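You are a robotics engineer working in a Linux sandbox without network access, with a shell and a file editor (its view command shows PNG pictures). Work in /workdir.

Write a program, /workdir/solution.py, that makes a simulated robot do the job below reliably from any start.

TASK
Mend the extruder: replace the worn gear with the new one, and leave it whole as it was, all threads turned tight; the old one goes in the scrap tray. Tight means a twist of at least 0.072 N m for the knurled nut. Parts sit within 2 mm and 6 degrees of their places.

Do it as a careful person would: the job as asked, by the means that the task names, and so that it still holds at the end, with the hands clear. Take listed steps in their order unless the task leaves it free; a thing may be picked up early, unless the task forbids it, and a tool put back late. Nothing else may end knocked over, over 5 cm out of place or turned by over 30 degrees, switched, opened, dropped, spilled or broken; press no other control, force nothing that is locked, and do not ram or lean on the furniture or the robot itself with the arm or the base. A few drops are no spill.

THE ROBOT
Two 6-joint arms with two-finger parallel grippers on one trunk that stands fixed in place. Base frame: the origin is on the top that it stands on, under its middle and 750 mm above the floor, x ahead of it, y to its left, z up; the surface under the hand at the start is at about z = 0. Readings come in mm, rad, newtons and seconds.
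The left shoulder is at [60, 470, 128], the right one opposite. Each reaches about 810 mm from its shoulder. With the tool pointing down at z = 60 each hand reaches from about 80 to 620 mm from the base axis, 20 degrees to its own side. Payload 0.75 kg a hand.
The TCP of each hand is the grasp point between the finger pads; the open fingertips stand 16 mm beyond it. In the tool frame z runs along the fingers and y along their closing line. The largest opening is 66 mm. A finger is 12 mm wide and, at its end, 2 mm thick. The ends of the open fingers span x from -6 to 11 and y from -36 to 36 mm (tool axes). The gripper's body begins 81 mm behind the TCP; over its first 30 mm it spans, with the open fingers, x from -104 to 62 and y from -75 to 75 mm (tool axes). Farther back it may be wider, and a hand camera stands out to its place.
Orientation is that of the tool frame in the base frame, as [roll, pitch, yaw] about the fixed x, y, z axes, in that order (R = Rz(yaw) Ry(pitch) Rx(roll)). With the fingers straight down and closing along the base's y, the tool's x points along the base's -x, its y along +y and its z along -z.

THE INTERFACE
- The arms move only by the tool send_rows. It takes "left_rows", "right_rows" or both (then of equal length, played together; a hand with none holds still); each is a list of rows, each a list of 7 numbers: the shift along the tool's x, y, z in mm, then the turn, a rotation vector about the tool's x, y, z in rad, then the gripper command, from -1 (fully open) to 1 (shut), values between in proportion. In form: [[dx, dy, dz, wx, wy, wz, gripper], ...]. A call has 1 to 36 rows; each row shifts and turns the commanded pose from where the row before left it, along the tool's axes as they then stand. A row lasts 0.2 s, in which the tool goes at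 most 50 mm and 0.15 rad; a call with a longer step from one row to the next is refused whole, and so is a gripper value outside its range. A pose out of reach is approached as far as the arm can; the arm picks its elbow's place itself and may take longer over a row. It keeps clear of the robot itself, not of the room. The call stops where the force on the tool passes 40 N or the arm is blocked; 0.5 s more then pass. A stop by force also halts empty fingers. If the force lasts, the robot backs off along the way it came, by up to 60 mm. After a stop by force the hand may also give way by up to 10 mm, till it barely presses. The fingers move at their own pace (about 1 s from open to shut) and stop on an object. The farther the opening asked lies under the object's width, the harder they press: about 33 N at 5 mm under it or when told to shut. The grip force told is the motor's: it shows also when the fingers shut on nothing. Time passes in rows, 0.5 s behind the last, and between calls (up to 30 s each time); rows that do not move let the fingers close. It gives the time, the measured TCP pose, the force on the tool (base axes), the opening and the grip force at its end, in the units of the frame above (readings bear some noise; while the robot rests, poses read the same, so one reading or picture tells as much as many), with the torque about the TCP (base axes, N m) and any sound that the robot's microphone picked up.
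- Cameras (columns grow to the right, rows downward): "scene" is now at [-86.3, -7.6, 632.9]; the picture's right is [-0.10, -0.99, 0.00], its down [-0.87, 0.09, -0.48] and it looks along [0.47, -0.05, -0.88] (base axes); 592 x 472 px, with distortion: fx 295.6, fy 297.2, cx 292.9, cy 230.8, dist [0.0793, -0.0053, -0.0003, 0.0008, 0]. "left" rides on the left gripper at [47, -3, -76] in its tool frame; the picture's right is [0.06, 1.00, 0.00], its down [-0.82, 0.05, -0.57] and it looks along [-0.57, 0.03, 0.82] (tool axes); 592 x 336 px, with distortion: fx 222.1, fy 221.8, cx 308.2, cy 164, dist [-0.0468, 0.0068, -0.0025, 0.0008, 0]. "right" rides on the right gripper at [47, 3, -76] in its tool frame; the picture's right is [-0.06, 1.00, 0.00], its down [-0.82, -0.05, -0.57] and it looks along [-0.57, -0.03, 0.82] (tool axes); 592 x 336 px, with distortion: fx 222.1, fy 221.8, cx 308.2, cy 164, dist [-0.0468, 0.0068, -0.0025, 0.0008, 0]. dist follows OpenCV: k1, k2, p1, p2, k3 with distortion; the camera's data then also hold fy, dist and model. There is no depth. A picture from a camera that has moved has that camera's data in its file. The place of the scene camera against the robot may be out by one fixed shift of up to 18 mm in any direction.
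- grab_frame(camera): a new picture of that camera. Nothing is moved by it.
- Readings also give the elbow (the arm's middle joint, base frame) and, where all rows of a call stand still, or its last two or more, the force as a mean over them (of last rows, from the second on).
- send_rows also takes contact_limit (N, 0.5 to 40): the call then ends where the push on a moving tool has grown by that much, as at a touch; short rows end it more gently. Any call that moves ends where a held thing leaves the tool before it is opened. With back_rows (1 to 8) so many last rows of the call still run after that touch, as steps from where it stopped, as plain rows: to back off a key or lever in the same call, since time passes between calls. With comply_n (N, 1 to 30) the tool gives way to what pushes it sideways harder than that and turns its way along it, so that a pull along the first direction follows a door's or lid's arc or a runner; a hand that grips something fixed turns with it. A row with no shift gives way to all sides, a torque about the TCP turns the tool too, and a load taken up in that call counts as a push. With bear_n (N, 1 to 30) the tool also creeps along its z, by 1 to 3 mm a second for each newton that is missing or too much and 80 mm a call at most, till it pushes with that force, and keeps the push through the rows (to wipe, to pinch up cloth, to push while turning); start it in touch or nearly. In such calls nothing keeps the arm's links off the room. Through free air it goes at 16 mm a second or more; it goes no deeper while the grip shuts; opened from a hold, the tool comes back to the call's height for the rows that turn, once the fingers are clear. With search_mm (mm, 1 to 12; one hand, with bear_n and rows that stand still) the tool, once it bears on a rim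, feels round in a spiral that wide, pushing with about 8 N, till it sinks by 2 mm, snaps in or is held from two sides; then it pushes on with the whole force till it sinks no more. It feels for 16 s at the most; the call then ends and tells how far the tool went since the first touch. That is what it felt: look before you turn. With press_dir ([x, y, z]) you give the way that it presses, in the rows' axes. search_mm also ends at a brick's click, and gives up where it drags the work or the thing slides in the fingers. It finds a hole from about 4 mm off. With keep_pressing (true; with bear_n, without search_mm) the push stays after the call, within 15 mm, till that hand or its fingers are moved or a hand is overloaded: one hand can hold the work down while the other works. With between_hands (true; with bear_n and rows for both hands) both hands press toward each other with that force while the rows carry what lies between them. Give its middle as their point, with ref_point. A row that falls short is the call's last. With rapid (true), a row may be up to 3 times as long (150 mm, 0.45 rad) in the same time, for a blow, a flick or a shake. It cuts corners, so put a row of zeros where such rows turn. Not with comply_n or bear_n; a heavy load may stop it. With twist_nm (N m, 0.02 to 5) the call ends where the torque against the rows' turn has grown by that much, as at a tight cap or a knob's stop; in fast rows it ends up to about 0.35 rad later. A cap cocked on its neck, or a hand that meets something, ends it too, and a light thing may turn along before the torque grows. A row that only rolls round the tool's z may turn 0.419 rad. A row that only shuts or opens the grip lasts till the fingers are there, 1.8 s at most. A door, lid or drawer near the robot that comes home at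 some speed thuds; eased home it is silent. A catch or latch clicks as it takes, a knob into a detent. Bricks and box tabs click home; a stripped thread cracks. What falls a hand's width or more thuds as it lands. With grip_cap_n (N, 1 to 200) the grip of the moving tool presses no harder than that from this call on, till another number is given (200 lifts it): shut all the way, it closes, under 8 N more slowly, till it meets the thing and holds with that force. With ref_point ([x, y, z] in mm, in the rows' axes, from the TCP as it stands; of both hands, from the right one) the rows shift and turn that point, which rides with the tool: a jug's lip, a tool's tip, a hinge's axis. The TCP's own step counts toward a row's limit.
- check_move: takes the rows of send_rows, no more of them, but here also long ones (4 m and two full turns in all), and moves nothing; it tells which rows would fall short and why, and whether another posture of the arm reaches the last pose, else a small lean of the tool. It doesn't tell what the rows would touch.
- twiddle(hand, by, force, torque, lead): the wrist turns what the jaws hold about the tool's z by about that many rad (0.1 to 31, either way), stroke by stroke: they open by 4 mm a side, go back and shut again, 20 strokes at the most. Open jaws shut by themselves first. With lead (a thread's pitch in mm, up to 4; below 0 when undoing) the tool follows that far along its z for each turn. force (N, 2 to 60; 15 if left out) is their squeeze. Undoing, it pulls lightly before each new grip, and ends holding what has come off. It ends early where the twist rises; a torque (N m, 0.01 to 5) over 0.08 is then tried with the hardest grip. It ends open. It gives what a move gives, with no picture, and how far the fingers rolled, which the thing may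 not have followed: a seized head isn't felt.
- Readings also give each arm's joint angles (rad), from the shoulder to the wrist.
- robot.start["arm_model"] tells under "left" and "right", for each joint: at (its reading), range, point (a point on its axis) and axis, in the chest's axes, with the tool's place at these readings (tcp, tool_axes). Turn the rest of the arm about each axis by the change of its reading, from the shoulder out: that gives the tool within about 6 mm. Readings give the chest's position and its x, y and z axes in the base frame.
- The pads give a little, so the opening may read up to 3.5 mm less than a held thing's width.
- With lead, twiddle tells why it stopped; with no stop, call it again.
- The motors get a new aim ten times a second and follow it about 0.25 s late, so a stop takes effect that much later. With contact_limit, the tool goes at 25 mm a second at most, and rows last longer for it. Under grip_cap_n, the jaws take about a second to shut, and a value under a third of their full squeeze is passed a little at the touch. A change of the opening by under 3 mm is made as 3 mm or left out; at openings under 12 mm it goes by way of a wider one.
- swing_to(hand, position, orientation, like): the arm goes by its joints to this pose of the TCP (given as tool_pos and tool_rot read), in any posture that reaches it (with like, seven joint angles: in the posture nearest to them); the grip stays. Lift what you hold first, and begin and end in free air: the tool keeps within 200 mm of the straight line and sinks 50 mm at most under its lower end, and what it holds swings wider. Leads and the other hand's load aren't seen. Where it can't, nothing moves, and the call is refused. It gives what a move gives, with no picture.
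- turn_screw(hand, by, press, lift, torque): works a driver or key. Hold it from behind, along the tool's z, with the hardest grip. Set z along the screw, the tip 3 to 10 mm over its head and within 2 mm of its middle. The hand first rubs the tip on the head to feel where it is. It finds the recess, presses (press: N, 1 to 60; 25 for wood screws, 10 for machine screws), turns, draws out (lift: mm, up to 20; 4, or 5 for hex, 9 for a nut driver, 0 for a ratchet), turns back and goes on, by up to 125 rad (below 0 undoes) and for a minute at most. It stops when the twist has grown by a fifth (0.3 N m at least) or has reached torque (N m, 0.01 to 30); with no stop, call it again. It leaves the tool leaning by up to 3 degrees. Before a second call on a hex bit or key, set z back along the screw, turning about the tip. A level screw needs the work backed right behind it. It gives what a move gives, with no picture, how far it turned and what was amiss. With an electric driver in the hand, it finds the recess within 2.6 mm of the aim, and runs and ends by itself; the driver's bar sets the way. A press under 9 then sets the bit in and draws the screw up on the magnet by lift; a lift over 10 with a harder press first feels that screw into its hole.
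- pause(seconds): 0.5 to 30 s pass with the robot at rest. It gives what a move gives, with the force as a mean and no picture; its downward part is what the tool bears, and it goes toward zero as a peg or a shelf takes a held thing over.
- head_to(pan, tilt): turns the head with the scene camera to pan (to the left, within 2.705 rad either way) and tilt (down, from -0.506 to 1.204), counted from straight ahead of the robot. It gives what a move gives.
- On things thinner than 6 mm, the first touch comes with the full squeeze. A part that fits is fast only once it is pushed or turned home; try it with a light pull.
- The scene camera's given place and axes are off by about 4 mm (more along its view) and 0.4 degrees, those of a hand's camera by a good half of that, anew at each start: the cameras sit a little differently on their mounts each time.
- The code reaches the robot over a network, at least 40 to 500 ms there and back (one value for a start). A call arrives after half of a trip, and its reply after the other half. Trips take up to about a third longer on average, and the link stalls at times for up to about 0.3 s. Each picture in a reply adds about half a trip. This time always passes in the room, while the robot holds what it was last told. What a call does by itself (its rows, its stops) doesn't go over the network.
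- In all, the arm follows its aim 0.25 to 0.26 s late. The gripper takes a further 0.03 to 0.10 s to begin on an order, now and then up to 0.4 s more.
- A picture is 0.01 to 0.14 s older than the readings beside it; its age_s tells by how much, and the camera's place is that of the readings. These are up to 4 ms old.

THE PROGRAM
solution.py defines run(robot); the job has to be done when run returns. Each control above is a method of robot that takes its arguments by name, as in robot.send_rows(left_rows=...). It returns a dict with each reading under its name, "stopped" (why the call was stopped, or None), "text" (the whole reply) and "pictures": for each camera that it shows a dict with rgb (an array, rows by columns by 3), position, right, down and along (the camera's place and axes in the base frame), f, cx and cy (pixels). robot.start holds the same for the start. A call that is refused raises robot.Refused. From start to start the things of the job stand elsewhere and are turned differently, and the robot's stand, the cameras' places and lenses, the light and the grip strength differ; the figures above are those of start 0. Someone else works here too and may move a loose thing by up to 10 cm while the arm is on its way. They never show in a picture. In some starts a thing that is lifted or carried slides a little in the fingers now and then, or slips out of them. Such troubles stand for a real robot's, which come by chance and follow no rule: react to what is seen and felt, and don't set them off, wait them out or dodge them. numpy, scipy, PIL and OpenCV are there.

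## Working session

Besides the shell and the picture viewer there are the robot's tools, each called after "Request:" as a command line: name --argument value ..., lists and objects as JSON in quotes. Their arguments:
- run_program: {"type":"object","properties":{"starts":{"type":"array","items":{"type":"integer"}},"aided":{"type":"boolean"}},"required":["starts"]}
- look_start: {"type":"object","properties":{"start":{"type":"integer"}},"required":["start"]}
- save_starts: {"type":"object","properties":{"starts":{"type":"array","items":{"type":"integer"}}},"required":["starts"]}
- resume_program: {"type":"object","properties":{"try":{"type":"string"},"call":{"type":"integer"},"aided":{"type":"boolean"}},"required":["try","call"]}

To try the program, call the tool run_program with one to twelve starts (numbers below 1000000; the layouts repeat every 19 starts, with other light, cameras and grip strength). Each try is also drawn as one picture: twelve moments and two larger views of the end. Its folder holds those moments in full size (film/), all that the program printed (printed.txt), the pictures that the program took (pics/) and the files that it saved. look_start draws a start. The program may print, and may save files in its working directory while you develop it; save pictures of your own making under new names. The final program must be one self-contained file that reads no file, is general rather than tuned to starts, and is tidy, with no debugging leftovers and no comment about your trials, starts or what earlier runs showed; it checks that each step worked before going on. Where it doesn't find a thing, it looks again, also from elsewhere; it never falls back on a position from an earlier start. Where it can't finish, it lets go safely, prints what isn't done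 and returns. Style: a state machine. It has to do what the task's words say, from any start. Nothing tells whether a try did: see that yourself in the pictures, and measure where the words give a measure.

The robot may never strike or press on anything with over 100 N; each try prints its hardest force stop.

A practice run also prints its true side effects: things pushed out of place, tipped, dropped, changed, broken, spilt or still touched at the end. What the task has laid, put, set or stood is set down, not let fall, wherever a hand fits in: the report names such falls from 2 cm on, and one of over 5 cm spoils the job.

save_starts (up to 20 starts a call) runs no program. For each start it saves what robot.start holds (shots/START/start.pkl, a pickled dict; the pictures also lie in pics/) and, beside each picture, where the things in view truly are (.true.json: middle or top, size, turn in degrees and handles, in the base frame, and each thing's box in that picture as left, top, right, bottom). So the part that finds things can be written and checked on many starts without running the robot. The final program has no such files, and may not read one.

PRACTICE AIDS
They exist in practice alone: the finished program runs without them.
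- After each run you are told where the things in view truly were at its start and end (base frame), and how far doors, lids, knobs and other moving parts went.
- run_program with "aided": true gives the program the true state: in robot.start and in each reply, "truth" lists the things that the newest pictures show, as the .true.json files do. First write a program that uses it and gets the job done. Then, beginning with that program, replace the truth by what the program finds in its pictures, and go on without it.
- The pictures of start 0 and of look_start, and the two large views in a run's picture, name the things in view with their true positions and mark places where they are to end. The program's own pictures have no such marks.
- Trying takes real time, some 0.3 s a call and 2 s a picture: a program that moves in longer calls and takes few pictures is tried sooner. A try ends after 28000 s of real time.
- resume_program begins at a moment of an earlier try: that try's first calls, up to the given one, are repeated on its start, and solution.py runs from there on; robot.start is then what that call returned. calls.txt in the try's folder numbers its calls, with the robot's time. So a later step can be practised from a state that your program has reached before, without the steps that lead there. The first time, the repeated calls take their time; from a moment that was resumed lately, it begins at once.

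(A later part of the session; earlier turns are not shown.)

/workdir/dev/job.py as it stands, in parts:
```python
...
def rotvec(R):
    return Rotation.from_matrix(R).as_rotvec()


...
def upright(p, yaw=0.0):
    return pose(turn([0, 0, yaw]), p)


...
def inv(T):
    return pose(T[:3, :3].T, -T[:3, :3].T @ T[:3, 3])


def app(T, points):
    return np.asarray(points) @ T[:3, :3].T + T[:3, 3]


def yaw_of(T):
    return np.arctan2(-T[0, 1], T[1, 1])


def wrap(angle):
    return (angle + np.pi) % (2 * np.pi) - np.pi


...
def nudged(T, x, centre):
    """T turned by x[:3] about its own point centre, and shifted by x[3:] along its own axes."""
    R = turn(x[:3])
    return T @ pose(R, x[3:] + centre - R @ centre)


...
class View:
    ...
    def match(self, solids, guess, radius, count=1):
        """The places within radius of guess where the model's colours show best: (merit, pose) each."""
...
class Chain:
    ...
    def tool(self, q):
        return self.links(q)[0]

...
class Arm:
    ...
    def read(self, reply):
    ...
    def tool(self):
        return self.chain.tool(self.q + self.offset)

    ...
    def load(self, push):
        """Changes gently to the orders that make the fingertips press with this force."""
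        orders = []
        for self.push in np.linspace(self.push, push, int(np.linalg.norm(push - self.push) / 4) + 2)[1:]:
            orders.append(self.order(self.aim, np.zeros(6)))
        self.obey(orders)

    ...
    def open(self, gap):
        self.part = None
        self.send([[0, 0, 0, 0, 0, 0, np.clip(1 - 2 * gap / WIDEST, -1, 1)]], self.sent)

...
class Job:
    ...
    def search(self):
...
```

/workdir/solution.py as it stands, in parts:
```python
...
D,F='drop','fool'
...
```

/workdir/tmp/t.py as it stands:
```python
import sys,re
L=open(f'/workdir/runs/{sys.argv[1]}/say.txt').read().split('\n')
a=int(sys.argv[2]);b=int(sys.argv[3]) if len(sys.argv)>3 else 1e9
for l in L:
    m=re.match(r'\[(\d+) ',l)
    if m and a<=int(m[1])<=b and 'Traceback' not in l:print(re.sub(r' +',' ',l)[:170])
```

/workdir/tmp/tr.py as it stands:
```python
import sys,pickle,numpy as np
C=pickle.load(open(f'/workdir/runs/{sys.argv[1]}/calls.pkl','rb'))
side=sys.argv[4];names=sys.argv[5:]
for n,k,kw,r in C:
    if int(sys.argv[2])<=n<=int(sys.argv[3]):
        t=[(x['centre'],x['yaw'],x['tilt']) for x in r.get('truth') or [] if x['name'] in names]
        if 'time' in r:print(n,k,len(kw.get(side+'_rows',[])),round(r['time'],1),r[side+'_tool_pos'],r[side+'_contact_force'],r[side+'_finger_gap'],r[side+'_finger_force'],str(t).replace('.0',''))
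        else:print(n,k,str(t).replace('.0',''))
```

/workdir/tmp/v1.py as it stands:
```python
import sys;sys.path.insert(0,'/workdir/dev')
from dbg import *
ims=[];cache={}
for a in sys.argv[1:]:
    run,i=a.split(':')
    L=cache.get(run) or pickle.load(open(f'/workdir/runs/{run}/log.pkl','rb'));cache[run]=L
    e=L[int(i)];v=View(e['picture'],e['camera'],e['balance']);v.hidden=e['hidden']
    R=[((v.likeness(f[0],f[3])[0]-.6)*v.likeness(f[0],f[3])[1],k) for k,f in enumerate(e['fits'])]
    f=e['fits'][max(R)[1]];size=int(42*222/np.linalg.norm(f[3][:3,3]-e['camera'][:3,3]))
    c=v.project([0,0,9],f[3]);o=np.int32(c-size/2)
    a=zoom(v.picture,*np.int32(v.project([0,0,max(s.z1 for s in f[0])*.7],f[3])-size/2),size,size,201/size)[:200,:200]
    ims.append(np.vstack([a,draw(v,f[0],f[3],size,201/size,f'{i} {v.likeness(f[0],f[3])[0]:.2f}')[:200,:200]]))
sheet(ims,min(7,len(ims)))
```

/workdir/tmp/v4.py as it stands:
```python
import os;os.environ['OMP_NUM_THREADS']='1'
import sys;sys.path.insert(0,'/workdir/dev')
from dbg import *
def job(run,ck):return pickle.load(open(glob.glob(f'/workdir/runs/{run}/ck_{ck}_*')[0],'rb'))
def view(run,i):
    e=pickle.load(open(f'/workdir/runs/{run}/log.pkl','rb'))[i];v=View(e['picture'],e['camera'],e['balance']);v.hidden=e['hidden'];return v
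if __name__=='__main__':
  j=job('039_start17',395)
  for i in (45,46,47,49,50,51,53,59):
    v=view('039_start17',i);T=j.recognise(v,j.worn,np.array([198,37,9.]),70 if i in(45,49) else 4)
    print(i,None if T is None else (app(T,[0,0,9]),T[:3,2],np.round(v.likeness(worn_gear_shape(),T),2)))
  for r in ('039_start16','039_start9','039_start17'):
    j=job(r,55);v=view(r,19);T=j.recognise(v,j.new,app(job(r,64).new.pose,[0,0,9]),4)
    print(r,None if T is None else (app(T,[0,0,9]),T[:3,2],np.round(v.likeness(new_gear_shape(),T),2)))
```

```bash
cd /workdir; cat > tmp/s2.py <<'E'
import sys,glob,re
for d in sorted(glob.glob(f'/workdir/runs/{sys.argv[1]}_*'),key=lambda d:int(d.split('start')[1])):
    if len(sys.argv)>2 and d.split('start')[1] not in sys.argv[2:]:continue
    out=[];last=None
    for l in open(d+'/say.txt'):
        m=re.match(r'\[(\d+) (\d+)s\] +(.*)',l)
        if not m:
            if re.match(r'\w[\w.]*(Error|Trouble|Slipped|Refused)',l):out.append(l.strip())
            continue
        n,t=m[1],m[3]
        if t.startswith('INJECTED'):x='INJ '+re.sub(r' \[.*','',t[9:])
        elif t.startswith('lies'):x=re.sub(r"\.0|'[a-z ]+', ",'',t)
        elif t.startswith('Trouble'):x=re.sub(r'Trouble in |the |\(right hand\)|; the commanded.*|stopped in','',t)[:70]
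        elif t.startswith('Not done'):x='NOT DONE'
        elif t.startswith('STATE check'):x='check'
        else:continue
        if x==last:out[-1]+='+'
        else:out.append(n+' '+x)
        last=x
    print(d.split('/')[-1],'|',' ; '.join(out[:int(14)]),'...' if len(out)>14 else '')
E
python tmp/s2.py 040
```

```text
040_start40 | 149 INJ drop knurled nut ; 151 lies [([181, -169, 89], -141, 0), ([176, -213, 94], -81, 0)] ; 152 take_off_nut: knurled nut has slipped out ; 180 take_off_nut: right arm was stopped:  row 6 : held thing left tool ; 483 INJ drop new gear ; 485 lies [([193, -12, 13], -69, 0)] ; 486 fit_gear: new gear has slipped out ; 903 check 
040_start41 | 170 rescue: left hand does not get to its place ; 201 rescue: new gear is not where it was+++ ; 572 take_off_nut: knurled nut has slipped out ; 613 INJ drop knurled nut ; 615 lies [([204, -72, 9], 156, 90), ([128, -234, 7], -50, 0)] ; 616 rescue: knurled nut has slipped out ; 761 rescue: knurled nut is not where it was+ ; 824 NOT DONE 
040_start42 | 352 INJ drop worn gear ; 354 lies [([33, -220, 63], -78, 90)] ; 355 take_off_gear: worn gear has slipped out ; 398 rescue: fingers shut to 21.0 mm, not 18 mm ; 441 rescue: fingers shut to 20.8 mm, not 18 mm ; 686 search: worn gear is nowhere to be seen++++++ ; 2089 NOT DONE 
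040_start43 | 304 take_off_gear: left arm was stopped:  row 1 (left hand): held thing le ; 436 INJ drop new gear ; 438 lies [([167, -182, 9], -42, 90)] ; 439 fit_gear: new gear has slipped out ; 476 rescue: right arm was stopped:  row 2 : force on tool passed its limit ; 517 rescue: right arm was stopped:  row 3 : force on tool passed its limit+ ; 729 search: new gear is nowhere to be seen+++++ ; 1630 NOT DONE 
040_start44 | 154 INJ drop knurled nut ; 156 lies [([97, -137, 89], -140, 0), ([2, -248, 9], -72, 90)] ; 157 take_off_nut: knurled nut has slipped out ; 208 rescue: knurled nut finds no ground ; 229 recover: right arm was stopped:  row 3 : force on tool passed its limi ; 231 recover: right arm was stopped:  row 1 : force on tool passed its limi ; 245 recover: right arm was stopped:  row 3 : force on tool passed its limi ; 247 recover: right arm was stopped:  row 1 : force on tool passed its limi ; 262 recover: right arm was stopped:  row 3 : force on tool passed its limi ; 264 recover: right arm was stopped:  row 1 : force on tool passed its limi ; 278 recover: right arm was stopped:  row 3 : force on tool passed its limi ; 280 recover: right arm was stopped:  row 1 : force on tool passed its limi+ ; 293 NOT DONE 
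040_start45 | 374 INJ drop worn gear ; 376 lies [([226, 175, 13], -87, 0)] ; 377 scrap_gear: worn gear has slipped out ; 411 INJ drop new gear ; 413 lies [([280, -30, 9], -5, 90)] ; 414 fit_gear: new gear has slipped out ; 608 search: new gear is nowhere to be seen+++++++ ; 1974 NOT DONE 
040_start46 | 424 INJ ('fool', 'fit_gear', 1, 4, -60, -50, 0) ; 429 fit_gear: new gear is not where it was ; 485 fit_gear: new gear has slipped out ; 625 INJ ('fool', 'fit_cover', 1, 2, 20, 80, 40) ; 629 fit_cover: cover is not where it was ; 725 INJ ('fool', 'fit_nut', 1, 0, -30, 50, 0) ; 729 fit_nut: knurled nut is not where it was+ ; 1051 check 
040_start47 | 364 INJ ('fool', 'take_off_cover', 1, 'frame', -20, 70, 30) ; 370 take_off_cover: extruder is not where it was ; 499 INJ ('fool', 'scrap_gear', 1, 'scrap', -70, 40, 20) ; 504 scrap_gear: worn gear is not where it was ; 540 scrap_gear: scrap tray is not where it was ; 1094 check 
040_start48 | 234 INJ drop knurled nut ; 236 lies [([-386, -1351, -743], -162, 178), ([82, -173, 7], -78, 0)] ; 237 take_off_nut: knurled nut has slipped out ; 353 rescue: knurled nut is not where it was+ ; 672 search: knurled nut is nowhere to be seen ; 760 rescue: knurled nut is not where it was+++++ ; 1162 NOT DONE 
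040_start49 | 244 INJ drop knurled nut ; 246 lies [([148, -256, 7], 119, 0), ([43, -248, 7], -29, 0)] ; 247 take_off_nut: knurled nut has slipped out ; 319 take_off_cover: cover has slipped out ; 337 recover: extruder is not where it was++ ; 626 search: worn gear is nowhere to be seen+++++ ; 1843 NOT DONE 
```

```bash
cd /workdir; python tmp/t.py 040_start41 55 235 | cut -c1-190 | grep -v -E "STATE|load|glance" | head -50; cd tmp; python v1.py 040_start41:{17,18,19,20,21,22,23}
```

```text
[55 99s] find v17 0.95 at [195.71 253.7 -4.67] 108.1 moved [-2.79 3.42 -2.41]
[55 99s] offsets [ 1.69 -0.38 -0.58 -3.11 2.22 1.19] eye [ 51.19 -4.37 -79.6 ] T [197.61 260.57 4.66] 106.8
[61 111s] recognise v18 new gear [202.77 133.57 9. ] (array([201.29, 118.01, 13.11]), array([ 0., -0., 1.]), array([ 1.07, 87. ]))
[64 117s] recognise v- new gear [201.29 118.01 13.11] None
[67 123s] recognise v- new gear [201.29 118.01 13.11] None
[71 129s] recognise v- new gear [218.44 136.45 9. ] None
[76 138s] recognise v- new gear [ 290. -250. 0.] None
[80 143s] recognise v- new gear [ 290. -150. 0.] None
[84 149s] recognise v- new gear [ 190. -250. 0.] None
[88 154s] recognise v- new gear [ 195.41 -259.22 -0.01] None
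[92 159s] recognise v- new gear [ 191.92 -151.27 -0.01] None
[96 165s] recognise v- new gear [ 303.35 -255.73 -0.01] None
[100 170s] recognise v- new gear [ 299.86 -147.79 -0.01] None
[104 176s] recognise v- new gear [ 190. -150. 0.] None
[108 182s] recognise v- new gear [ 290. -350. 0.] None
[112 188s] recognise v- new gear [ 190. -350. 0.] None
[116 194s] recognise v- new gear [290. -50. 0.] None
[120 200s] recognise v- new gear [190. -50. 0.] None
[124 206s] recognise v- new gear [ 90. -250. 0.] None
[128 212s] recognise v- new gear [ 90. -150. 0.] None
[132 218s] recognise v- new gear [ 90. -350. 0.] None
[136 226s] recognise v- new gear [ 90. -50. 0.] None
[141 237s] recognise v19 new gear [290. 50. 0.] (array([199.07, 66.43, 13.93]), array([-0., 0., 1.]), array([ 0.98, 87. ]))
[144 243s] recognise v20 new gear [199.07 66.43 13.93] (array([200.33, 64.38, 12.34]), array([-0., -0., -1.]), array([ 0.99, 39. ]))
[146 247s] place [116. 70. -0.01]
[150 255s] like [ 0.96 39. ]
[150 255s] find v21 0.76 at [203.61 66.1 20.88] 172.1 moved [ 3.28 1.72 -0.46]
[150 255s] grip [198.86 68.11 24.34] z [ 0.57 -0.24 -0.79] room 59 slack 41.0 short -1.96 [('new gear', [210.0, 72.0, 13.0], -85.0, 0)]
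[155 266s] settle 2 [ 0.59 -0.65 0.07] [-0.07 -0.07 0.02]
[170 291s] Trouble in rescue: the left hand does not get to its place
[184 315s] lift knurled nut 0.02543973529479615 [(0.73, array([0.07, 0.08, 0.03]))]
[187 321s] lift knurled nut 0.03216981484634118 [(0.89, array([ 0. , -0.01, 0.03]))]
[192 332s] recognise v26 new gear [203.61 66.1 11.88] (array([186.14, 90.56, 12.94]), array([-0., -0., 1.]), array([ 1.09, 80. ]))
[195 338s] recognise v27 new gear [186.14 90.56 12.94] (array([192.07, 89.9 , 10.01]), array([ 1. , 0.04, -0. ]), array([ 0.96, 53. ]))
[197 342s] place [108. 78. -0.01]
[201 350s] like [ 0.6 53. ]
[201 350s] find v28 0.43 at [185.68 84.03 11.06] -5.0 moved [ 2.58 -6.55 1.04]
[201 350s] Trouble in rescue: the new gear is not where it was
[215 374s] lift knurled nut 0.02031292066870094 [(0.81, array([0.08, 0.02, 0.02]))]
[218 380s] lift knurled nut 0.05967856510827119 [(0.86, array([ 0. , -0.07, 0.06]))]
[223 391s] recognise v32 new gear [192.07 89.9 10.01] (array([185.94, 90.9 , 13.08]), array([ 0., -0., 1.]), array([ 1.06, 85. ]))
[226 397s] recognise v33 new gear [185.94 90.9 13.08] (array([192.79, 91.64, 8.26]), array([1. , 0.04, 0. ]), array([ 1.1, 53. ]))
[228 401s] place [100. 86. -0.01]
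[232 409s] like [ 0.71 46. ]
[232 409s] find v34 0.39 at [184.49 79.38 7.44] 17.3 moved [ 0.34 -9.82 -0.82]
[232 409s] Trouble in rescue: the new gear is not where it wasTraceback (most recent call last):
  File "/workdir/tmp/v1.py", line 8, in <module>
    R=[((v.likeness(f[0],f[3])[0]-.6)*v.likeness(f[0],f[3])[1],k) for k,f in enumerate(e['fits'])]
         ~~~~~~~~~~^^^^^^^^^^^
  File "/workdir/dev/job.py", line 407, in likeness
    within, without = (cv2.mean(self.like[solids[0].paint], mask & (1 - self.hidden))[0] for mask in (inside, around))
    ^^^^^^^^^^^^^^^
  File "/workdir/dev/job.py", line 407, in <genexpr>
    within, without = (cv2.mean(self.like[solids[0].paint], mask & (1 - self.hidden))[0] for mask in (inside, around))
                                ~~~~~~~~~^^^^^^^^^^^^^^^^^
KeyError: 'steel'
```

View /workdir/tmp/a.png

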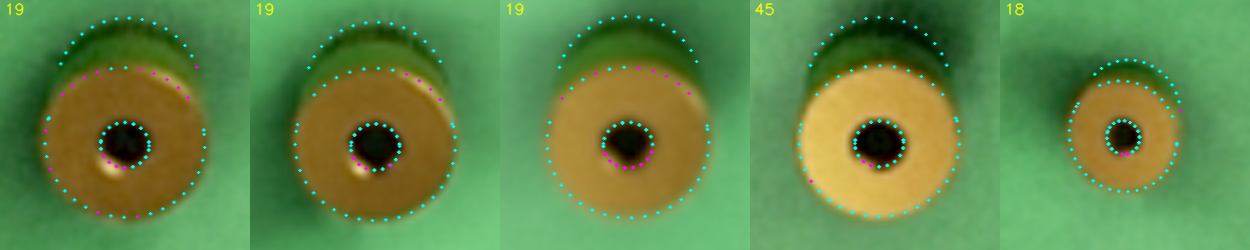

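```bash
cd /workdir; grep -E "offsets" runs/040_start*/say.txt | sed 's/  */ /g' | cut -c10-150; python tmp/t.py 040_start41 28 55 | grep find;  cd tmp; python v1.py 040_start41:{18,19,20,21,27,28,33}
```

```text
start40/say.txt:[29 48s] offsets [-0.19 -0.04 -0.15 1.04 -2.36 2.35] eye [ 47.62 1.19 -74.26] T [ 185.72 -188.13 -0.14] -139.7
start40/say.txt:[55 91s] offsets [ 0.23 0.32 0.01 -3.28 -0.69 0.08] eye [ 45.63 -1.97 -72.08] T [214.34 169.66 0.61] 91.5
start41/say.txt:[29 52s] offsets [ 0.37 0.36 -0.68 -0.75 1.43 -2.69] eye [ 44.07 5.48 -70.76] T [ 247.64 -203.5 -0.01] -88.1
start41/say.txt:[55 99s] offsets [ 1.69 -0.38 -0.58 -3.11 2.22 1.19] eye [ 51.19 -4.37 -79.6 ] T [197.61 260.57 4.66] 106.8
start42/say.txt:[29 44s] offsets [-1.01 0.34 -0.16 2.33 1.19 0.34] eye [ 47.7 2.81 -75.61] T [ 45.24 -230.66 0.05] -86.8
start42/say.txt:[55 83s] offsets [-0.04 0.62 -0.8 1.88 0.3 0.89] eye [ 46.79 -0.99 -76.84] T [231.14 203.78 0.2 ] 91.7
start43/say.txt:[29 44s] offsets [ 1.29 0.04 -0.31 -1.94 -1.24 -0.32] eye [ 44.46 2.51 -74.98] T [ 211.02 -199.08 -0.34] -133.5
start43/say.txt:[55 82s] offsets [ 0.55 0.33 -0.37 -1.89 -1.77 -0.7 ] eye [ 48.49 -2.41 -75.3 ] T [238.75 138.21 -0.36] 89.9
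start44/say.txt:[29 39s] offsets [ 0.29 0.07 -0.23 -1.61 -1.25 1.03] eye [ 44.53 2.41 -75.71] T [ 100.47 -158.76 -0.26] -139.8
start44/say.txt:[55 74s] offsets [ 0.53 0.18 -0.58 2.28 -0.89 2.39] eye [ 48.26 -4.76 -75.88] T [179.23 188. 0.88] 71.3
start45/say.txt:[29 42s] offsets [ 0.39 -0.12 -0.06 0.25 -1.35 -1.75] eye [ 46.23 4.99 -76.8 ] T [ 147.73 -181.82 -0.6 ] -35.3
start45/say.txt:[55 79s] offsets [-1.63 0.18 -0.18 0.13 1.38 -0.38] eye [ 44.5 -5.08 -74.13] T [227.01 179.47 0.73] 96.4
start46/say.txt:[29 44s] offsets [ 0.65 0.28 -0.34 -1.3 0.58 -2.6 ] eye [ 45.28 3.41 -76.04] T [ 194.59 -157.03 0.22] -123.3
start46/say.txt:[55 81s] offsets [-0.07 0.3 -0.56 -0.49 1.05 -0.85] eye [ 45.75 -2.88 -71.55] T [198.48 255.38 1.49] 121.3
start47/say.txt:[29 48s] offsets [-0.79 0.04 0.12 1.85 0.93 -1.24] eye [ 48.47 3.27 -77.64] T [ 81.56 -138.86 0.38] -94.8
start47/say.txt:[55 91s] offsets [ 1.14 0.65 -0.71 -0.55 0.12 -0.32] eye [ 46.76 -3.84 -78.92] T [217.49 167.76 -0.06] 110.6
start47/say.txt:[591 988s] offsets [ 1.13 0.57 -0.57 -0.57 -0.02 -0.33] eye [ 46.77 -3.78 -78.66] T [217.7 168.06 -0.56] 110.6
start48/say.txt:[29 38s] offsets [-0.35 0.26 -0.5 1.61 1.67 -1.5 ] eye [ 48.71 4.78 -80.87] T [ 196.61 -212.31 0.11] -80.6
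start48/say.txt:[55 71s] offsets [ 1.11 0.36 -0.72 -0.81 -0.15 0.05] eye [ 48.04 -3.59 -75.33] T [208.19 223.74 0.79] 82.3
start49/say.txt:[29 47s] offsets [ 0.48 0.4 0.08 -1.4 1.08 7.27] eye [ 42.31 1.94 -75.1 ] T [ 144.11 -182.81 -0.16] -64.4
start49/say.txt:[55 89s] offsets [ 1.1 0.44 -0.68 -0.14 0.06 -4.04] eye [ 48.76 -3.26 -77.13] T [183.77 195.27 0.48] 80.0
[29 52s] find v8 0.84 at [ 248.7 -193.33 3.83] -91.2 moved [-3.25 2.16 -0.77]
[31 60s] find v9 0.99 at [198.17 278.6 -0.03] 106.7 moved [ 2.58 1.65 -0.03]
[34 65s] find v10 0.96 at [197.13 243.01 -1.25] 107.8 moved [ -0.63 -35.54 -1.25]
[37 69s] find v11 0.96 at [196.23 247.42 -3.5 ] 108.1 moved [-0.92 4.84 -2.25]
[40 74s] find v12 0.94 at [194.93 244.17 -3.34] 108.2 moved [-1.5 -3.1 0.15]
[43 79s] find v13 0.95 at [190.12 246.81 -3.91] 108.3 moved [-4.66 2.67 -0.58]
[46 84s] find v14 0.93 at [191.87 246.01 -3.79] 108.2 moved [ 1.75 -1.24 0.14]
[49 89s] find v15 0.93 at [196.55 245.68 -2.88] 108.2 moved [ 4.64 -0.4 0.91]
[52 94s] find v16 0.96 at [198.64 250.29 -2.27] 108.2 moved [2.13 4.96 0.61]
[55 99s] find v17 0.95 at [195.71 253.7 -4.67] 108.1 moved [-2.79 3.42 -2.41]
```

View /workdir/tmp/a.png

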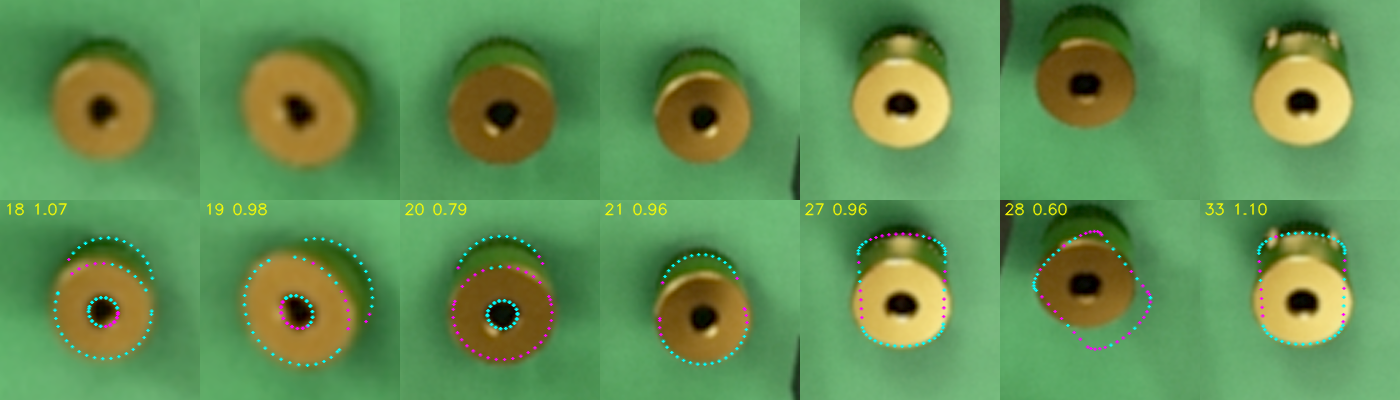

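```bash
cd /workdir/tmp; cat > v6.py <<'E'
from v4 import *
import job as J
def refit(run,side,sd,loss='soft_l1',show=False):
    L=pickle.load(open(f'/workdir/runs/{run}/log.pkl','rb'));j=job(run,55);arm=getattr(j,side)
    rng=(29,55) if side=='left' else (5,29)
    S=[(e['q'],inv(e['camera'])@max(e['fits'],key=lambda f:f[4])[3]) for e in L if rng[0]<e['n']<=rng[1] and e['q'] is not None]
    top=np.array([0,0,20 if side=='left' else 80]);T0=j.scrap if side=='left' else j.frame;yaw=yaw_of(T0)
    def res(x):
        T,eye=upright(x[6:9],x[9]),nudged(arm.eye,x[10:],np.zeros(3))
        E=[inv(M)@inv(arm.chain.tool(q+x[:6])@eye)@T for q,M in S]
        m=[np.r_[(app(D,top)-top)/[.3,.3,.5],rotvec(D[:3,:3])/.004] for D in E]
        return np.r_[np.ravel(m),x[:6]/np.radians([2,.7,.7,4,4,4]),x[8]/sd,wrap(x[9]-yaw)/.01,x[10:13]/.002,x[13:]/.25]
    r=least_squares(res,np.r_[np.zeros(6),T0[:2,3],0,yaw,np.zeros(6)],x_scale='jac',loss=loss)
    print(run,side,sd,'cost',round(r.cost,1),np.degrees(r.x[:6]),r.x[6:9])
    if show:print(r.fun[:6*len(S)].reshape(-1,6).round(1))
for sd in (1.5,.2):refit('040_start41','left',sd,show=sd>1)
for s in (40,44,46):
    for sd in (1.5,.2):refit(f'040_start{s}','left',sd)
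E
python v6.py
```

```text
040_start41 left 1.5 cost 53.9 [ 1.61 -0.34 -0.63 -3.18  2.28  1.19] [198.21 260.98   4.75]
[[ 4.8  0.9 -0.1  0.5 11.3  0. ]
 [-1.7 -1.1 -1.  -2.2 -0.   0.7]
 [-0.7 -0.6  0.4  0.7 -3.6 -0.1]
 [-0.7  0.5 -0.1 -2.1 -4.2 -0.3]
 [ 1.  -0.2 -0.4  1.9  4.9 -0.3]
 [ 3.7  0.2  0.4  2.8  7.3 -0.7]
 [-1.2 -0.1 -1.1 -1.7 -0.2  0.2]
 [ 0.2  0.2  1.1 -3.9 -0.2  0.3]]
040_start41 left 0.2 cost 55.2 [ 1.52 -0.09  0.1  -3.17  1.31  1.15] [198.11 261.61   0.04]
040_start40 left 1.5 cost 38.2 [ 0.24  0.33  0.01 -3.36 -0.67  0.13] [214.59 169.92   0.59]
040_start40 left 0.2 cost 38.3 [ 0.23  0.38  0.07 -3.36 -0.77  0.13] [214.69 169.86   0.01]
040_start44 left 1.5 cost 42.4 [ 0.5   0.2  -0.59  2.28 -0.86  2.4 ] [179.34 188.17   0.87]
040_start44 left 0.2 cost 42.6 [ 0.51  0.25 -0.47  2.28 -1.03  2.41] [179.23 188.19   0.02]
040_start46 left 1.5 cost 51.3 [-0.07  0.31 -0.56 -0.51  1.07 -0.86] [198.53 255.51   1.52]
040_start46 left 0.2 cost 51.7 [-0.07  0.4  -0.34 -0.51  0.76 -0.86] [198.47 255.58   0.02]
```

```bash
cd /workdir; cat > tmp/slips.py <<'E'
import pickle,glob,sys,re,numpy as np
for d in sorted(sum([glob.glob(f'/workdir/runs/{r}_*') for r in sys.argv[1:]],[])):
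    try:C=pickle.load(open(d+'/calls.pkl','rb'))
    except Exception:continue
    S=open(d+'/say.txt').read();inj=[int(x) for x in re.findall(r'\[(\d+) \d+s\] INJECTED drop',S)]
    ev=sorted({int(x) for x in re.findall(r'\[(\d+) \d+s\] Trouble in \w+: .*(?:slipped|held thing)',S)})
    for n in ev:
        if any(0<=n-i<6 for i in inj):continue
        print(d.split('/')[-1],re.search(r'\[%d \d+s\] Trouble in (.*)'%n,S)[1][:70])
        prev=None
        for c in C[n-5:n]:
            if 'time' not in c[3]:continue
            side='left' if 'left_rows' in c[2] else 'right' if 'right_rows' in c[2] else prev or 'right';prev=side
            p=np.array(c[3][side+'_tool_pos']);T=[t for t in c[3].get('truth') or [] if t['name'] in('knurled nut','extruder cover','worn gear','new gear')]
            t=min(T,key=lambda t:np.linalg.norm(np.array(t['centre'][:2])-p[:2]))
            print('   ',c[0],round(c[3]['time'],1),len(c[2].get(side+'_rows',[])),side[0],p.round(),c[3][side+'_finger_gap'],t['name'][:7],t['centre'],t['tilt'],(c[3]['stopped'] or '')[:17])
E
python tmp/slips.py 040
```

```text
040_start40 take_off_nut: the right arm was stopped: stopped in row 6 (right hand)
    176 308.3 3 r [ 182. -220.  109.] 28.1 knurled [176.0, -213.0, 94.0] 0 
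    177 309.6 1 r [ 182. -220.  109.] 16.3 knurled [176.0, -213.0, 94.0] 0 
    178 310.9 2 r [ 182. -220.  109.] 16.3 knurled [176.0, -213.0, 94.0] 0 
    179 313.3 14 r [ 175. -219.  109.] 0.0 knurled [181.0, -217.0, 94.0] 0 stopped in row 6 
    180 315.2 0 r [ 175. -219.  109.] 0.0 knurled [181.0, -217.0, 94.0] 0 
040_start41 take_off_nut: the knurled nut has slipped out
    568 1018.6 2 r [181. -98.  18.] 16.1 knurled [183.0, -100.0, 7.0] 1 
    569 1020.0 2 r [181. -98.  18.] 16.1 knurled [183.0, -100.0, 7.0] 1 
    570 1021.3 1 r [181. -98.  18.] 16.6 knurled [183.0, -100.0, 7.0] 0 
    571 1022.2 1 r [181. -98.  18.] 0.0 knurled [218.0, -139.0, 7.0] 0 stopped in row 1 
    572 1024.2 0 r [181. -98.  18.] 0.0 knurled [218.0, -139.0, 7.0] 0 
040_start43 take_off_gear: the left arm was stopped: stopped in row 1 (left hand):
    300 487.8 3 l [ 221. -156.   76.] 19.6 worn ge [210.0, -201.0, 63.0] 0 
    301 489.9 7 l [ 222. -170.   77.] 20.7 worn ge [210.0, -201.0, 63.0] 0 
    302 491.3 3 l [ 222. -170.   77.] 20.4 worn ge [210.0, -201.0, 63.0] 0 
    303 491.9 3 l [ 222. -171.   78.] 19.6 worn ge [210.0, -201.0, 63.0] 0 stopped in row 1 
    304 493.6 0 l [ 222. -171.   78.] 19.6 worn ge [210.0, -201.0, 63.0] 0 
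040_start46 fit_gear: the new gear has slipped out
    481 750.1 3 r [143. -11.  27.] 35.9 new gea [142.0, -9.0, 9.0] 0 
    482 751.5 1 r [143. -11.  27.] 16.9 new gea [142.0, -9.0, 9.0] 0 
    483 752.6 2 r [143. -10.  51.] 16.9 new gea [142.0, -9.0, 34.0] 0 
    484 755.4 13 r [164. -77. 141.] 0.0 knurled [70.0, -139.0, 7.0] 0 stopped in row 8 
    485 757.1 0 r [164. -77. 141.] 0.0 knurled [70.0, -139.0, 7.0] 0 
040_start49 take_off_cover: the cover has slipped out
    315 552.1 2 r [ 147. -174.  104.] 41.4 extrude [150.0, -176.0, 88.0] 1 
    316 553.4 2 r [ 147. -174.  106.] 41.4 extrude [150.0, -176.0, 91.0] 1 
    317 554.7 2 r [ 147. -173.  109.] 39.7 extrude [150.0, -176.0, 78.0] 0 
    318 555.4 2 r [ 147. -173.  111.] 0.0 extrude [150.0, -176.0, 78.0] 0 stopped in row 1 
    319 557.3 0 r [ 147. -173.  111.] 0.0 extrude [150.0, -176.0, 78.0] 0 
```

```bash
cd /workdir; python tmp/t.py 040_start49 296 400 | grep -v -E "load|glide|settle" | sed 's/\[(.extruder.*//' | cut -c1-140 | head -40; echo; python tmp/t.py 040_start40 150 200 | sed 's/\[(.extruder.*//' | cut -c1-150; python tmp/t.py 040_start41 560 572 | cut -c1-150
```

```text
[297 521s] place [ 20. -154. -0.16]
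[297 521s] plan -75.0 [-15.5 -15.5] [-94.29 57. ]
[301 527s] glance v42 True 0.98 [ 144.45 -182.93 -0.3 ] -62.9
[307 539s] shut 41.4
[309 545s] roll 1.31 lag [0.17 2.67 2.13] J6 6.9 M 0.42 F [0. 1.2 2.5] gap 41.4 30.9
[318 555s] STOPPED stopped in row 1 (right hand): the held thing left the tool; the commanded pose is now the measured one
[319 557s] Trouble in take_off_cover: the cover has slipped out
[319 557s] STATE recover 
[328 568s] find v43 0.53 at [ 146.45 -144.12 -0.17] -173.5 moved [ 2. 38.81 -0. ]
[328 568s] glance v43 False 0.53 [ 144.45 -182.93 -0.3 ] -137.0
[330 573s] find v44 0.61 at [ 164.04 -159.86 0.01] 48.4 moved [16.02 14.81 0.01]
[334 580s] find v45 0.62 at [ 161.59 -159.07 -0.03] 46.0 moved [-2.5 0.85 0.14]
[334 580s] glance v45 True 0.63 [ 161.5 -158.98 0.15] 45.9
[337 587s] find v46 0.48 at [ 166.48 -163.35 -0.36] 46.7 moved [ 4.79 -4.18 -0.19]
[337 587s] glance v46 False 0.48 [ 161.5 -158.98 0.15] 45.9
[337 587s] Trouble in recover: the extruder is not where it was
[337 587s] STATE recover 
[346 598s] find v47 0.45 at [ 161.59 -163.35 -0.17] 56.8 moved [ 0.14 -4.38 -0.01]
[346 598s] glance v47 False 0.45 [ 161.5 -158.98 0.15] 45.9
[348 603s] find v48 0.69 at [ 164.08 -159.58 0.04] 48.8 moved [16.19 14.99 0.04]
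[352 609s] find v49 0.55 at [ 161.75 -159.15 -0.1 ] 46.2 moved [-2.34 0.48 0.07]
[352 609s] glance v49 True 0.57 [ 161.77 -159.08 -0.11] 46.2
[355 616s] find v50 0.48 at [ 167.67 -162. -0.29] 47.1 moved [ 5.76 -2.83 -0.13]
[355 616s] glance v50 False 0.51 [ 161.77 -159.08 -0.11] 46.2
[355 616s] Trouble in recover: the extruder is not where it was
[355 616s] STATE recover 
[364 627s] find v51 0.49 at [ 173.88 -156.87 -0.17] 46.0 moved [12.18 2.14 -0. ]
[364 627s] glance v51 False 0.49 [ 161.77 -159.08 -0.11] 46.2
[366 632s] find v52 0.65 at [ 164.1 -156.74 0.01] -138.3 moved [16.06 17.81 0.01]
[370 638s] find v53 0.58 at [ 144.51 -168.81 -0.17] -142.9 moved [-19.59 -12.08 -0. ]
[370 638s] glance v53 True 0.58 [ 144.51 -168.82 -0.17] -142.9
[373 642s] find v54 0.65 at [ 154.15 -167.21 -0.13] -134.0 moved [9.65 1.62 0.03]
[373 642s] glance v54 True 0.65 [ 154.16 -167.2 -0.13] -134.0
[376 646s] glance v55 True 0.8 [ 155.96 -165.63 -0.11] -133.9
[379 652s] find v56 0.44 at [ 149.32 -187.46 -0.14] -117.9 moved [ -6.66 -21.88 0.03]
[379 652s] glance v56 False 0.51 [ 155.96 -165.63 -0.11] -133.9
[379 652s] Trouble in recover: the extruder is not where it was
[379 652s] STATE recover 
[389 664s] glance v57 True 0.7 [ 144.97 -176.92 0.1 ] -133.8
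[392 668s] glance v58 True 0.89 [ 145.31 -176.79 0.03] -134.2

[151 265s] lies [('knurled nut', [181.0, -169.0, 89.0], -141.0, 0), ('knurled nut', [176.0, -213.0, 94.0], -81.0, 0)]
[152 266s] Trouble in take_off_nut: the knurled nut has slipped out
[152 266s] STATE recover 
[153 267s] load [0. 0. 0.] at [ 183.08 -212.69 136.41] F [ 1.1 0.8 -0.6]
[155 270s] load [0. 0. 0.] at [188.56 336.61 202.66] F [ 0.5 0. -0.4]
[159 274s] glance v27 True 0.88 [ 185.25 -189.43 -0.02] -140.9
[163 284s] glance v28 True 0.88 [ 185.37 -189.69 0.09] -140.6
[163 284s] lift knurled nut 0.10410005275703327 [(0.94, array([0.02, 0. , 0.1 ]))]
[163 284s] STATE search 
[167 289s] glance v29 True 0.85 [ 185.36 -189.51 -0.15] -140.9
[167 289s] lift knurled nut 4.81112921923436 [(0.81, array([ 0.01, -0.09, 4.81]))]
[167 289s] STATE take_off_nut 
[169 292s] place [ 68. -138. -0.14]
[173 302s] glance v30 True 0.89 [ 185.52 -189.6 0.06] -140.9
[174 305s] settle 1 [-0.68 0.02 0.4 ] [-0.08 0.03 0.55]
[176 308s] settle 2 [0.52 0.52 1.28] [-0.09 0.04 -0.12]
[177 310s] shut 16.3
[178 311s] load [ 0 0 -7] at [ 183.81 -210.96 109.35] F [0.1 1.9 6.9]
[179 313s] STOPPED stopped in row 6 (right hand): the held thing left the tool; the commanded pose is now the measured one
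[180 315s] Trouble in take_off_nut: the right arm was stopped: stopped in row 6 (right hand): the held thing left the tool; the commanded pose is now 
[180 315s] STATE recover 
[181 316s] load [0. 0. 0.] at [ 174.76 -208.63 109.33] F [ 0.7 0.2 -0.4]
[185 322s] load [0. 0. 0.] at [186.5 333.24 207.6 ] F [ 1.2 -0.4 -1.7]
[189 326s] find v31 0.95 at [ 187.92 -195.46 -0.14] -131.2 moved [ 2.31 -5.73 0. ]
[189 326s] glance v31 True 0.95 [ 187.84 -195.34 -0.14] -131.2
[192 330s] glance v32 True 0.95 [ 188.13 -195.11 -0.27] -131.1
[196 336s] glance v33 True 0.92 [ 188.19 -195.14 -0.21] -131.2
[196 336s] lift knurled nut 4.652246904920233 [(0.77, array([-0.07, -0.01, 4.65]))]
[199 340s] glance v34 True 0.92 [ 188.16 -195.27 0.04] -131.2
[199 340s] lift knurled nut 0.07184024868517724 [(0.95, array([ 0.04, -0.01, 0.07]))]
[199 340s] STATE take_off_nut 
[563 1010s] hold v74 0.94 [-0.61 0.1 19.41] [-0.01 -0.72 -0. ]
[565 1014s] settle 2 [0.7 1.4 1.36] [-0.27 0.04 -0.01]
[569 1020s] glide -24 False lag [-0.3 -1. 1.32] z 18.7 Fz [2.2, 1.6, 0.8, 8.3]
[570 1021s] load [0. 0. 0.] at [180.18 -99.47 18.84] F [-0.5 -0.8 -0.4]
[571 1022s] STOPPED stopped in row 1 (right hand): the held thing left the tool; the commanded pose is now the measured one
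[572 1024s] Trouble in take_off_nut: the knurled nut has slipped out
[572 1024s] STATE recover [('extruder', [253.0, -206.0, 46.0], -88.0, 0), ('extruder cover', [253.0, -206.0, 77.0], -88.0, 0), ('new gear', [191.0, 10
```

```bash
cd /workdir; python tmp/t.py 040_start44 163 231 | grep -v -E "load|glance| lift" | sed 's/\[(.extruder.*//' | cut -c1-190; python tmp/tr.py 040_start44 186 208 right "knurled nut" | cut -c1-170 | awk 'NR%2==0'
```

```text
[170 253s] STATE search 
[174 258s] recognise v29 knurled nut [ 12.77 -249.62 133.94] (array([ 6.57, -247.89, 7.33]), array([ 0.94, 0.34, -0. ]), array([ 1.12, 31. ]))
[177 263s] recognise v30 knurled nut [ 6.57 -247.89 7.33] (array([ 5.43, -246.1 , 4.98]), array([ 0.95, 0.32, -0. ]), array([ 0.93, 46. ]))
[177 263s] STATE rescue 
[179 267s] place [ 12. -306. -0.26]
[183 273s] like [ 1.13 50. ]
[183 273s] find v31 0.92 at [ 0.91 -249.55 6.17] 18.5 moved [ 2.25 -1.17 1.19]
[183 273s] grip [ 2.79 -248.92 18.63] z [ 0.58 0.2 -0.79] room 56 slack 59.0 short 1.57 [('knurled nut', [97.0, -137.0, 89.0], -140.0, 0), ('knurled nut', [2.0, -248.0, 9
[188 281s] settle 2 [-0.87 -0.2 -0.32] [ 0.03 0.18 -0.21]
[190 284s] settle 2 [ 0.39 0.76 -0.07] [-0. 0.11 -0.53]
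[191 285s] shut 16.2
[195 291s] hold v33 1.0 [ 8.34 -0.01 8.44] [ -0.13 127.6 0.26]
[196 292s] settle 1 [-0.31 -0.51 2.52] [-0.09 -0.13 0.41]
[208 304s] glide -24 True lag [-0.12 -0.34 19.76] z 24.4 Fz [1.9, 1.8, 2.0, 1.7, 1.1, 1.7, 0.9, 2.5, 1.4, 1.6, 1.2, 0.6]
[208 304s] Trouble in rescue: the knurled nut finds no ground
[208 304s] STATE recover 
[215 312s] hold v34 0.55 [ 8.62 -0.07 8.2 ] [ -0.13 127.42 0.26]
[217 315s] place [ 204. -242. -0.26]
[220 322s] hold v35 1.0 [ 8.27 -0.04 8.57] [ -0.12 127.57 0.25]
[228 333s] STOPPED stopped in row 3 (right hand): the force on the tool passed its limit at 40 N (the readings are from after the stop); the commanded pose is now the mea
[229 334s] Trouble in recover: the right arm was stopped: stopped in row 3 (right hand): the force on the tool passed its limit at 40 N (the readings are from after the s
[229 334s] STATE recover 
[230 335s] STOPPED stopped in row 1 (right hand): the force on the tool passed its limit at 43 N (the readings are from after the stop); the commanded pose is now the mea
[231 337s] Trouble in recover: the right arm was stopped: stopped in row 1 (right hand): the force on the tool passed its limit at 43 N (the readings are from after the s
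[231 337s] STATE recover 
187 send_rows 6 279.5 [6.2, -260.7, 29.6] [-1.8, -0.5, 1.5] 36.1 0.0 [([97, -137, 89], -140, 0), ([2, -248, 9], -72, 90)]
189 send_rows 6 282.5 [9.7, -256.3, 20.4] [-0.9, 0.5, 1.8] 36.1 0.0 [([97, -137, 89], -140, 0), ([2, -248, 9], -72, 90)]
191 send_rows 1 285.0 [6.9, -255.7, 20.5] [1.2, -0.5, 0.0] 16.2 32.9 [([97, -137, 89], -140, 0), ([1, -247, 9], -72, 90)]
193 send_rows 14 289.5 [9.7, -315.4, 53.4] [-0.2, 0.8, 2.0] 16.2 32.4 [([97, -137, 89], -140, 0), ([5, -307, 42], -74, 90)]
195 grab_frame [([97, -137, 89], -140, 0), ([6, -307, 41], -76, 90)]
197 send_rows 2 293.0 [10.2, -314.4, 28.1] [-1.2, -0.3, 1.9] 16.2 32.8 [([97, -137, 89], -140, 0), ([5, -306, 16], -76, 90)]
199 send_rows 2 295.1 [10.2, -314.0, 25.4] [-0.7, -0.5, 2.0] 16.2 32.9 [([97, -137, 89], -140, 0), ([5, -306, 14], -76, 90)]
201 send_rows 2 297.1 [10.5, -314.2, 25.3] [0.4, 0.2, 1.1] 16.2 32.7 [([97, -137, 89], -140, 0), ([5, -306, 14], -76, 90)]
203 send_rows 2 299.2 [10.5, -314.4, 25.3] [-0.1, -1.2, 0.9] 16.2 33.0 [([97, -137, 89], -140, 0), ([6, -306, 13], -76, 90)]
205 send_rows 2 301.2 [10.7, -314.5, 25.2] [0.0, -0.3, 1.4] 16.2 33.2 [([97, -137, 89], -140, 0), ([6, -306, 13], -76, 90)]
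207 send_rows 2 303.3 [10.9, -314.6, 25.1] [-1.5, -1.6, 1.2] 16.2 33.2 [([97, -137, 89], -140, 0), ([6, -306, 13], -76, 90)]
```

```bash
cd /workdir; python tmp/t.py 040_start43 445 560 | grep -v -E "load|glance| lift" | sed 's/\[(.extruder.*//' | cut -c1-190; ls runs/040_start44/film
```

```text
[447 720s] STATE search 
[461 744s] recognise v55 new gear [ 208.88 -197.37 147.22] (array([ 165.24, -178.66, 7.07]), array([-0.7 , -0.71, 0. ]), array([ 0.93, 49. ]))
[464 748s] recognise v56 new gear [ 165.24 -178.66 7.07] (array([ 167.23, -181.08, 7.88]), array([ 0.67, 0.75, -0. ]), array([ 1.08, 31. ]))
[464 748s] STATE rescue 
[466 753s] place [124. -82. -0.34]
[470 758s] like [ 1.1 53. ]
[470 758s] find v57 0.89 at [ 161.42 -188.44 9.52] 48.4 moved [ 0.17 -0.63 1.63]
[470 758s] grip [ 161.01 -188.9 18.98] z [ 0.33 0.37 -0.87] room -23 slack -35.0 short -1.57 [('new gear', [167.0, -182.0, 9.0], -42.0, 90)]
[475 771s] STOPPED stopped in row 2 (right hand): the force on the tool passed its limit at 48 N (the readings are from after the stop); the commanded pose is now the mea
[476 773s] Trouble in rescue: the right arm was stopped: stopped in row 2 (right hand): the force on the tool passed its limit at 48 N (the readings are from after the st
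[476 773s] STATE recover 
[486 785s] STATE search 
[500 813s] recognise v63 new gear [ 168.7 -183.09 9.21] (array([ 163.14, -175.93, 8.76]), array([-0.67, -0.74, -0. ]), array([ 1.15, 31. ]))
[503 818s] recognise v64 new gear [ 163.14 -175.93 8.76] (array([ 162.67, -175.5 , 9.36]), array([-0.65, -0.76, -0. ]), array([ 1.16, 52. ]))
[503 818s] STATE rescue 
[505 824s] place [124. -82. -0.34]
[509 830s] like [ 0.88 59. ]
[509 830s] find v65 0.63 at [ 168.55 -169.62 8.33] -131.9 moved [-0.11 -0.84 -1.03]
[509 830s] grip [ 156.13 -183.49 17.79] z [ 0.33 0.37 -0.87] room -17 slack -32.0 short 0.38 [('new gear', [162.0, -177.0, 9.0], -43.0, 90)]
[514 843s] settle 2 [-0.17 -1.29 -1.39] [-0.1 -0.05 0.23]
[516 846s] STOPPED stopped in row 3 (right hand): the force on the tool passed its limit at 49 N (the readings are from after the stop); the commanded pose is now the mea
[517 848s] Trouble in rescue: the right arm was stopped: stopped in row 3 (right hand): the force on the tool passed its limit at 49 N (the readings are from after the st
[517 848s] STATE recover 
[527 861s] STATE search 
[531 864s] recognise v68 new gear [ 162.55 -176.33 8.33] (array([ 162.5 , -176. , 8.27]), array([-0.68, -0.73, -0. ]), array([ 1.2, 52. ]))
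[534 870s] recognise v69 new gear [ 162.5 -176. 8.27] (array([ 162.02, -176. , 6.4 ]), array([-0.69, -0.73, 0. ]), array([ 1.04, 50. ]))
[534 870s] STATE rescue 
[536 875s] place [124. -82. -0.34]
[540 880s] like [ 0.92 62. ]
[540 880s] find v70 0.77 at [ 169.08 -169.1 5.36] -131.5 moved [ 1.08 0.18 -1.03]
[540 880s] grip [ 156.76 -183.06 14.83] z [ 0.33 0.37 -0.87] room -18 slack -35.0 short 0.38 [('new gear', [162.0, -177.0, 9.0], -43.0, 90)]
[552 903s] settle 9 [-0.24 2.65 1.7 ] [ 0.49 0.03 -0.01]
[553 904s] STOPPED stopped in row 3 (right hand): the force on the tool passed its limit at 51 N (the readings are from after the stop); the commanded pose is now the mea
[554 906s] Trouble in rescue: the right arm was stopped: stopped in row 3 (right hand): the force on the tool passed its limit at 51 N (the readings are from after the st
[554 906s] STATE recover 
00_0s.png
01_20s.png
02_50s.png
03_77s.png
04_96s.png
05_137s.png
06_172s.png
07_239s.png
08_283s.png
09_333s.png
10_423s.png
11_435s.png
```

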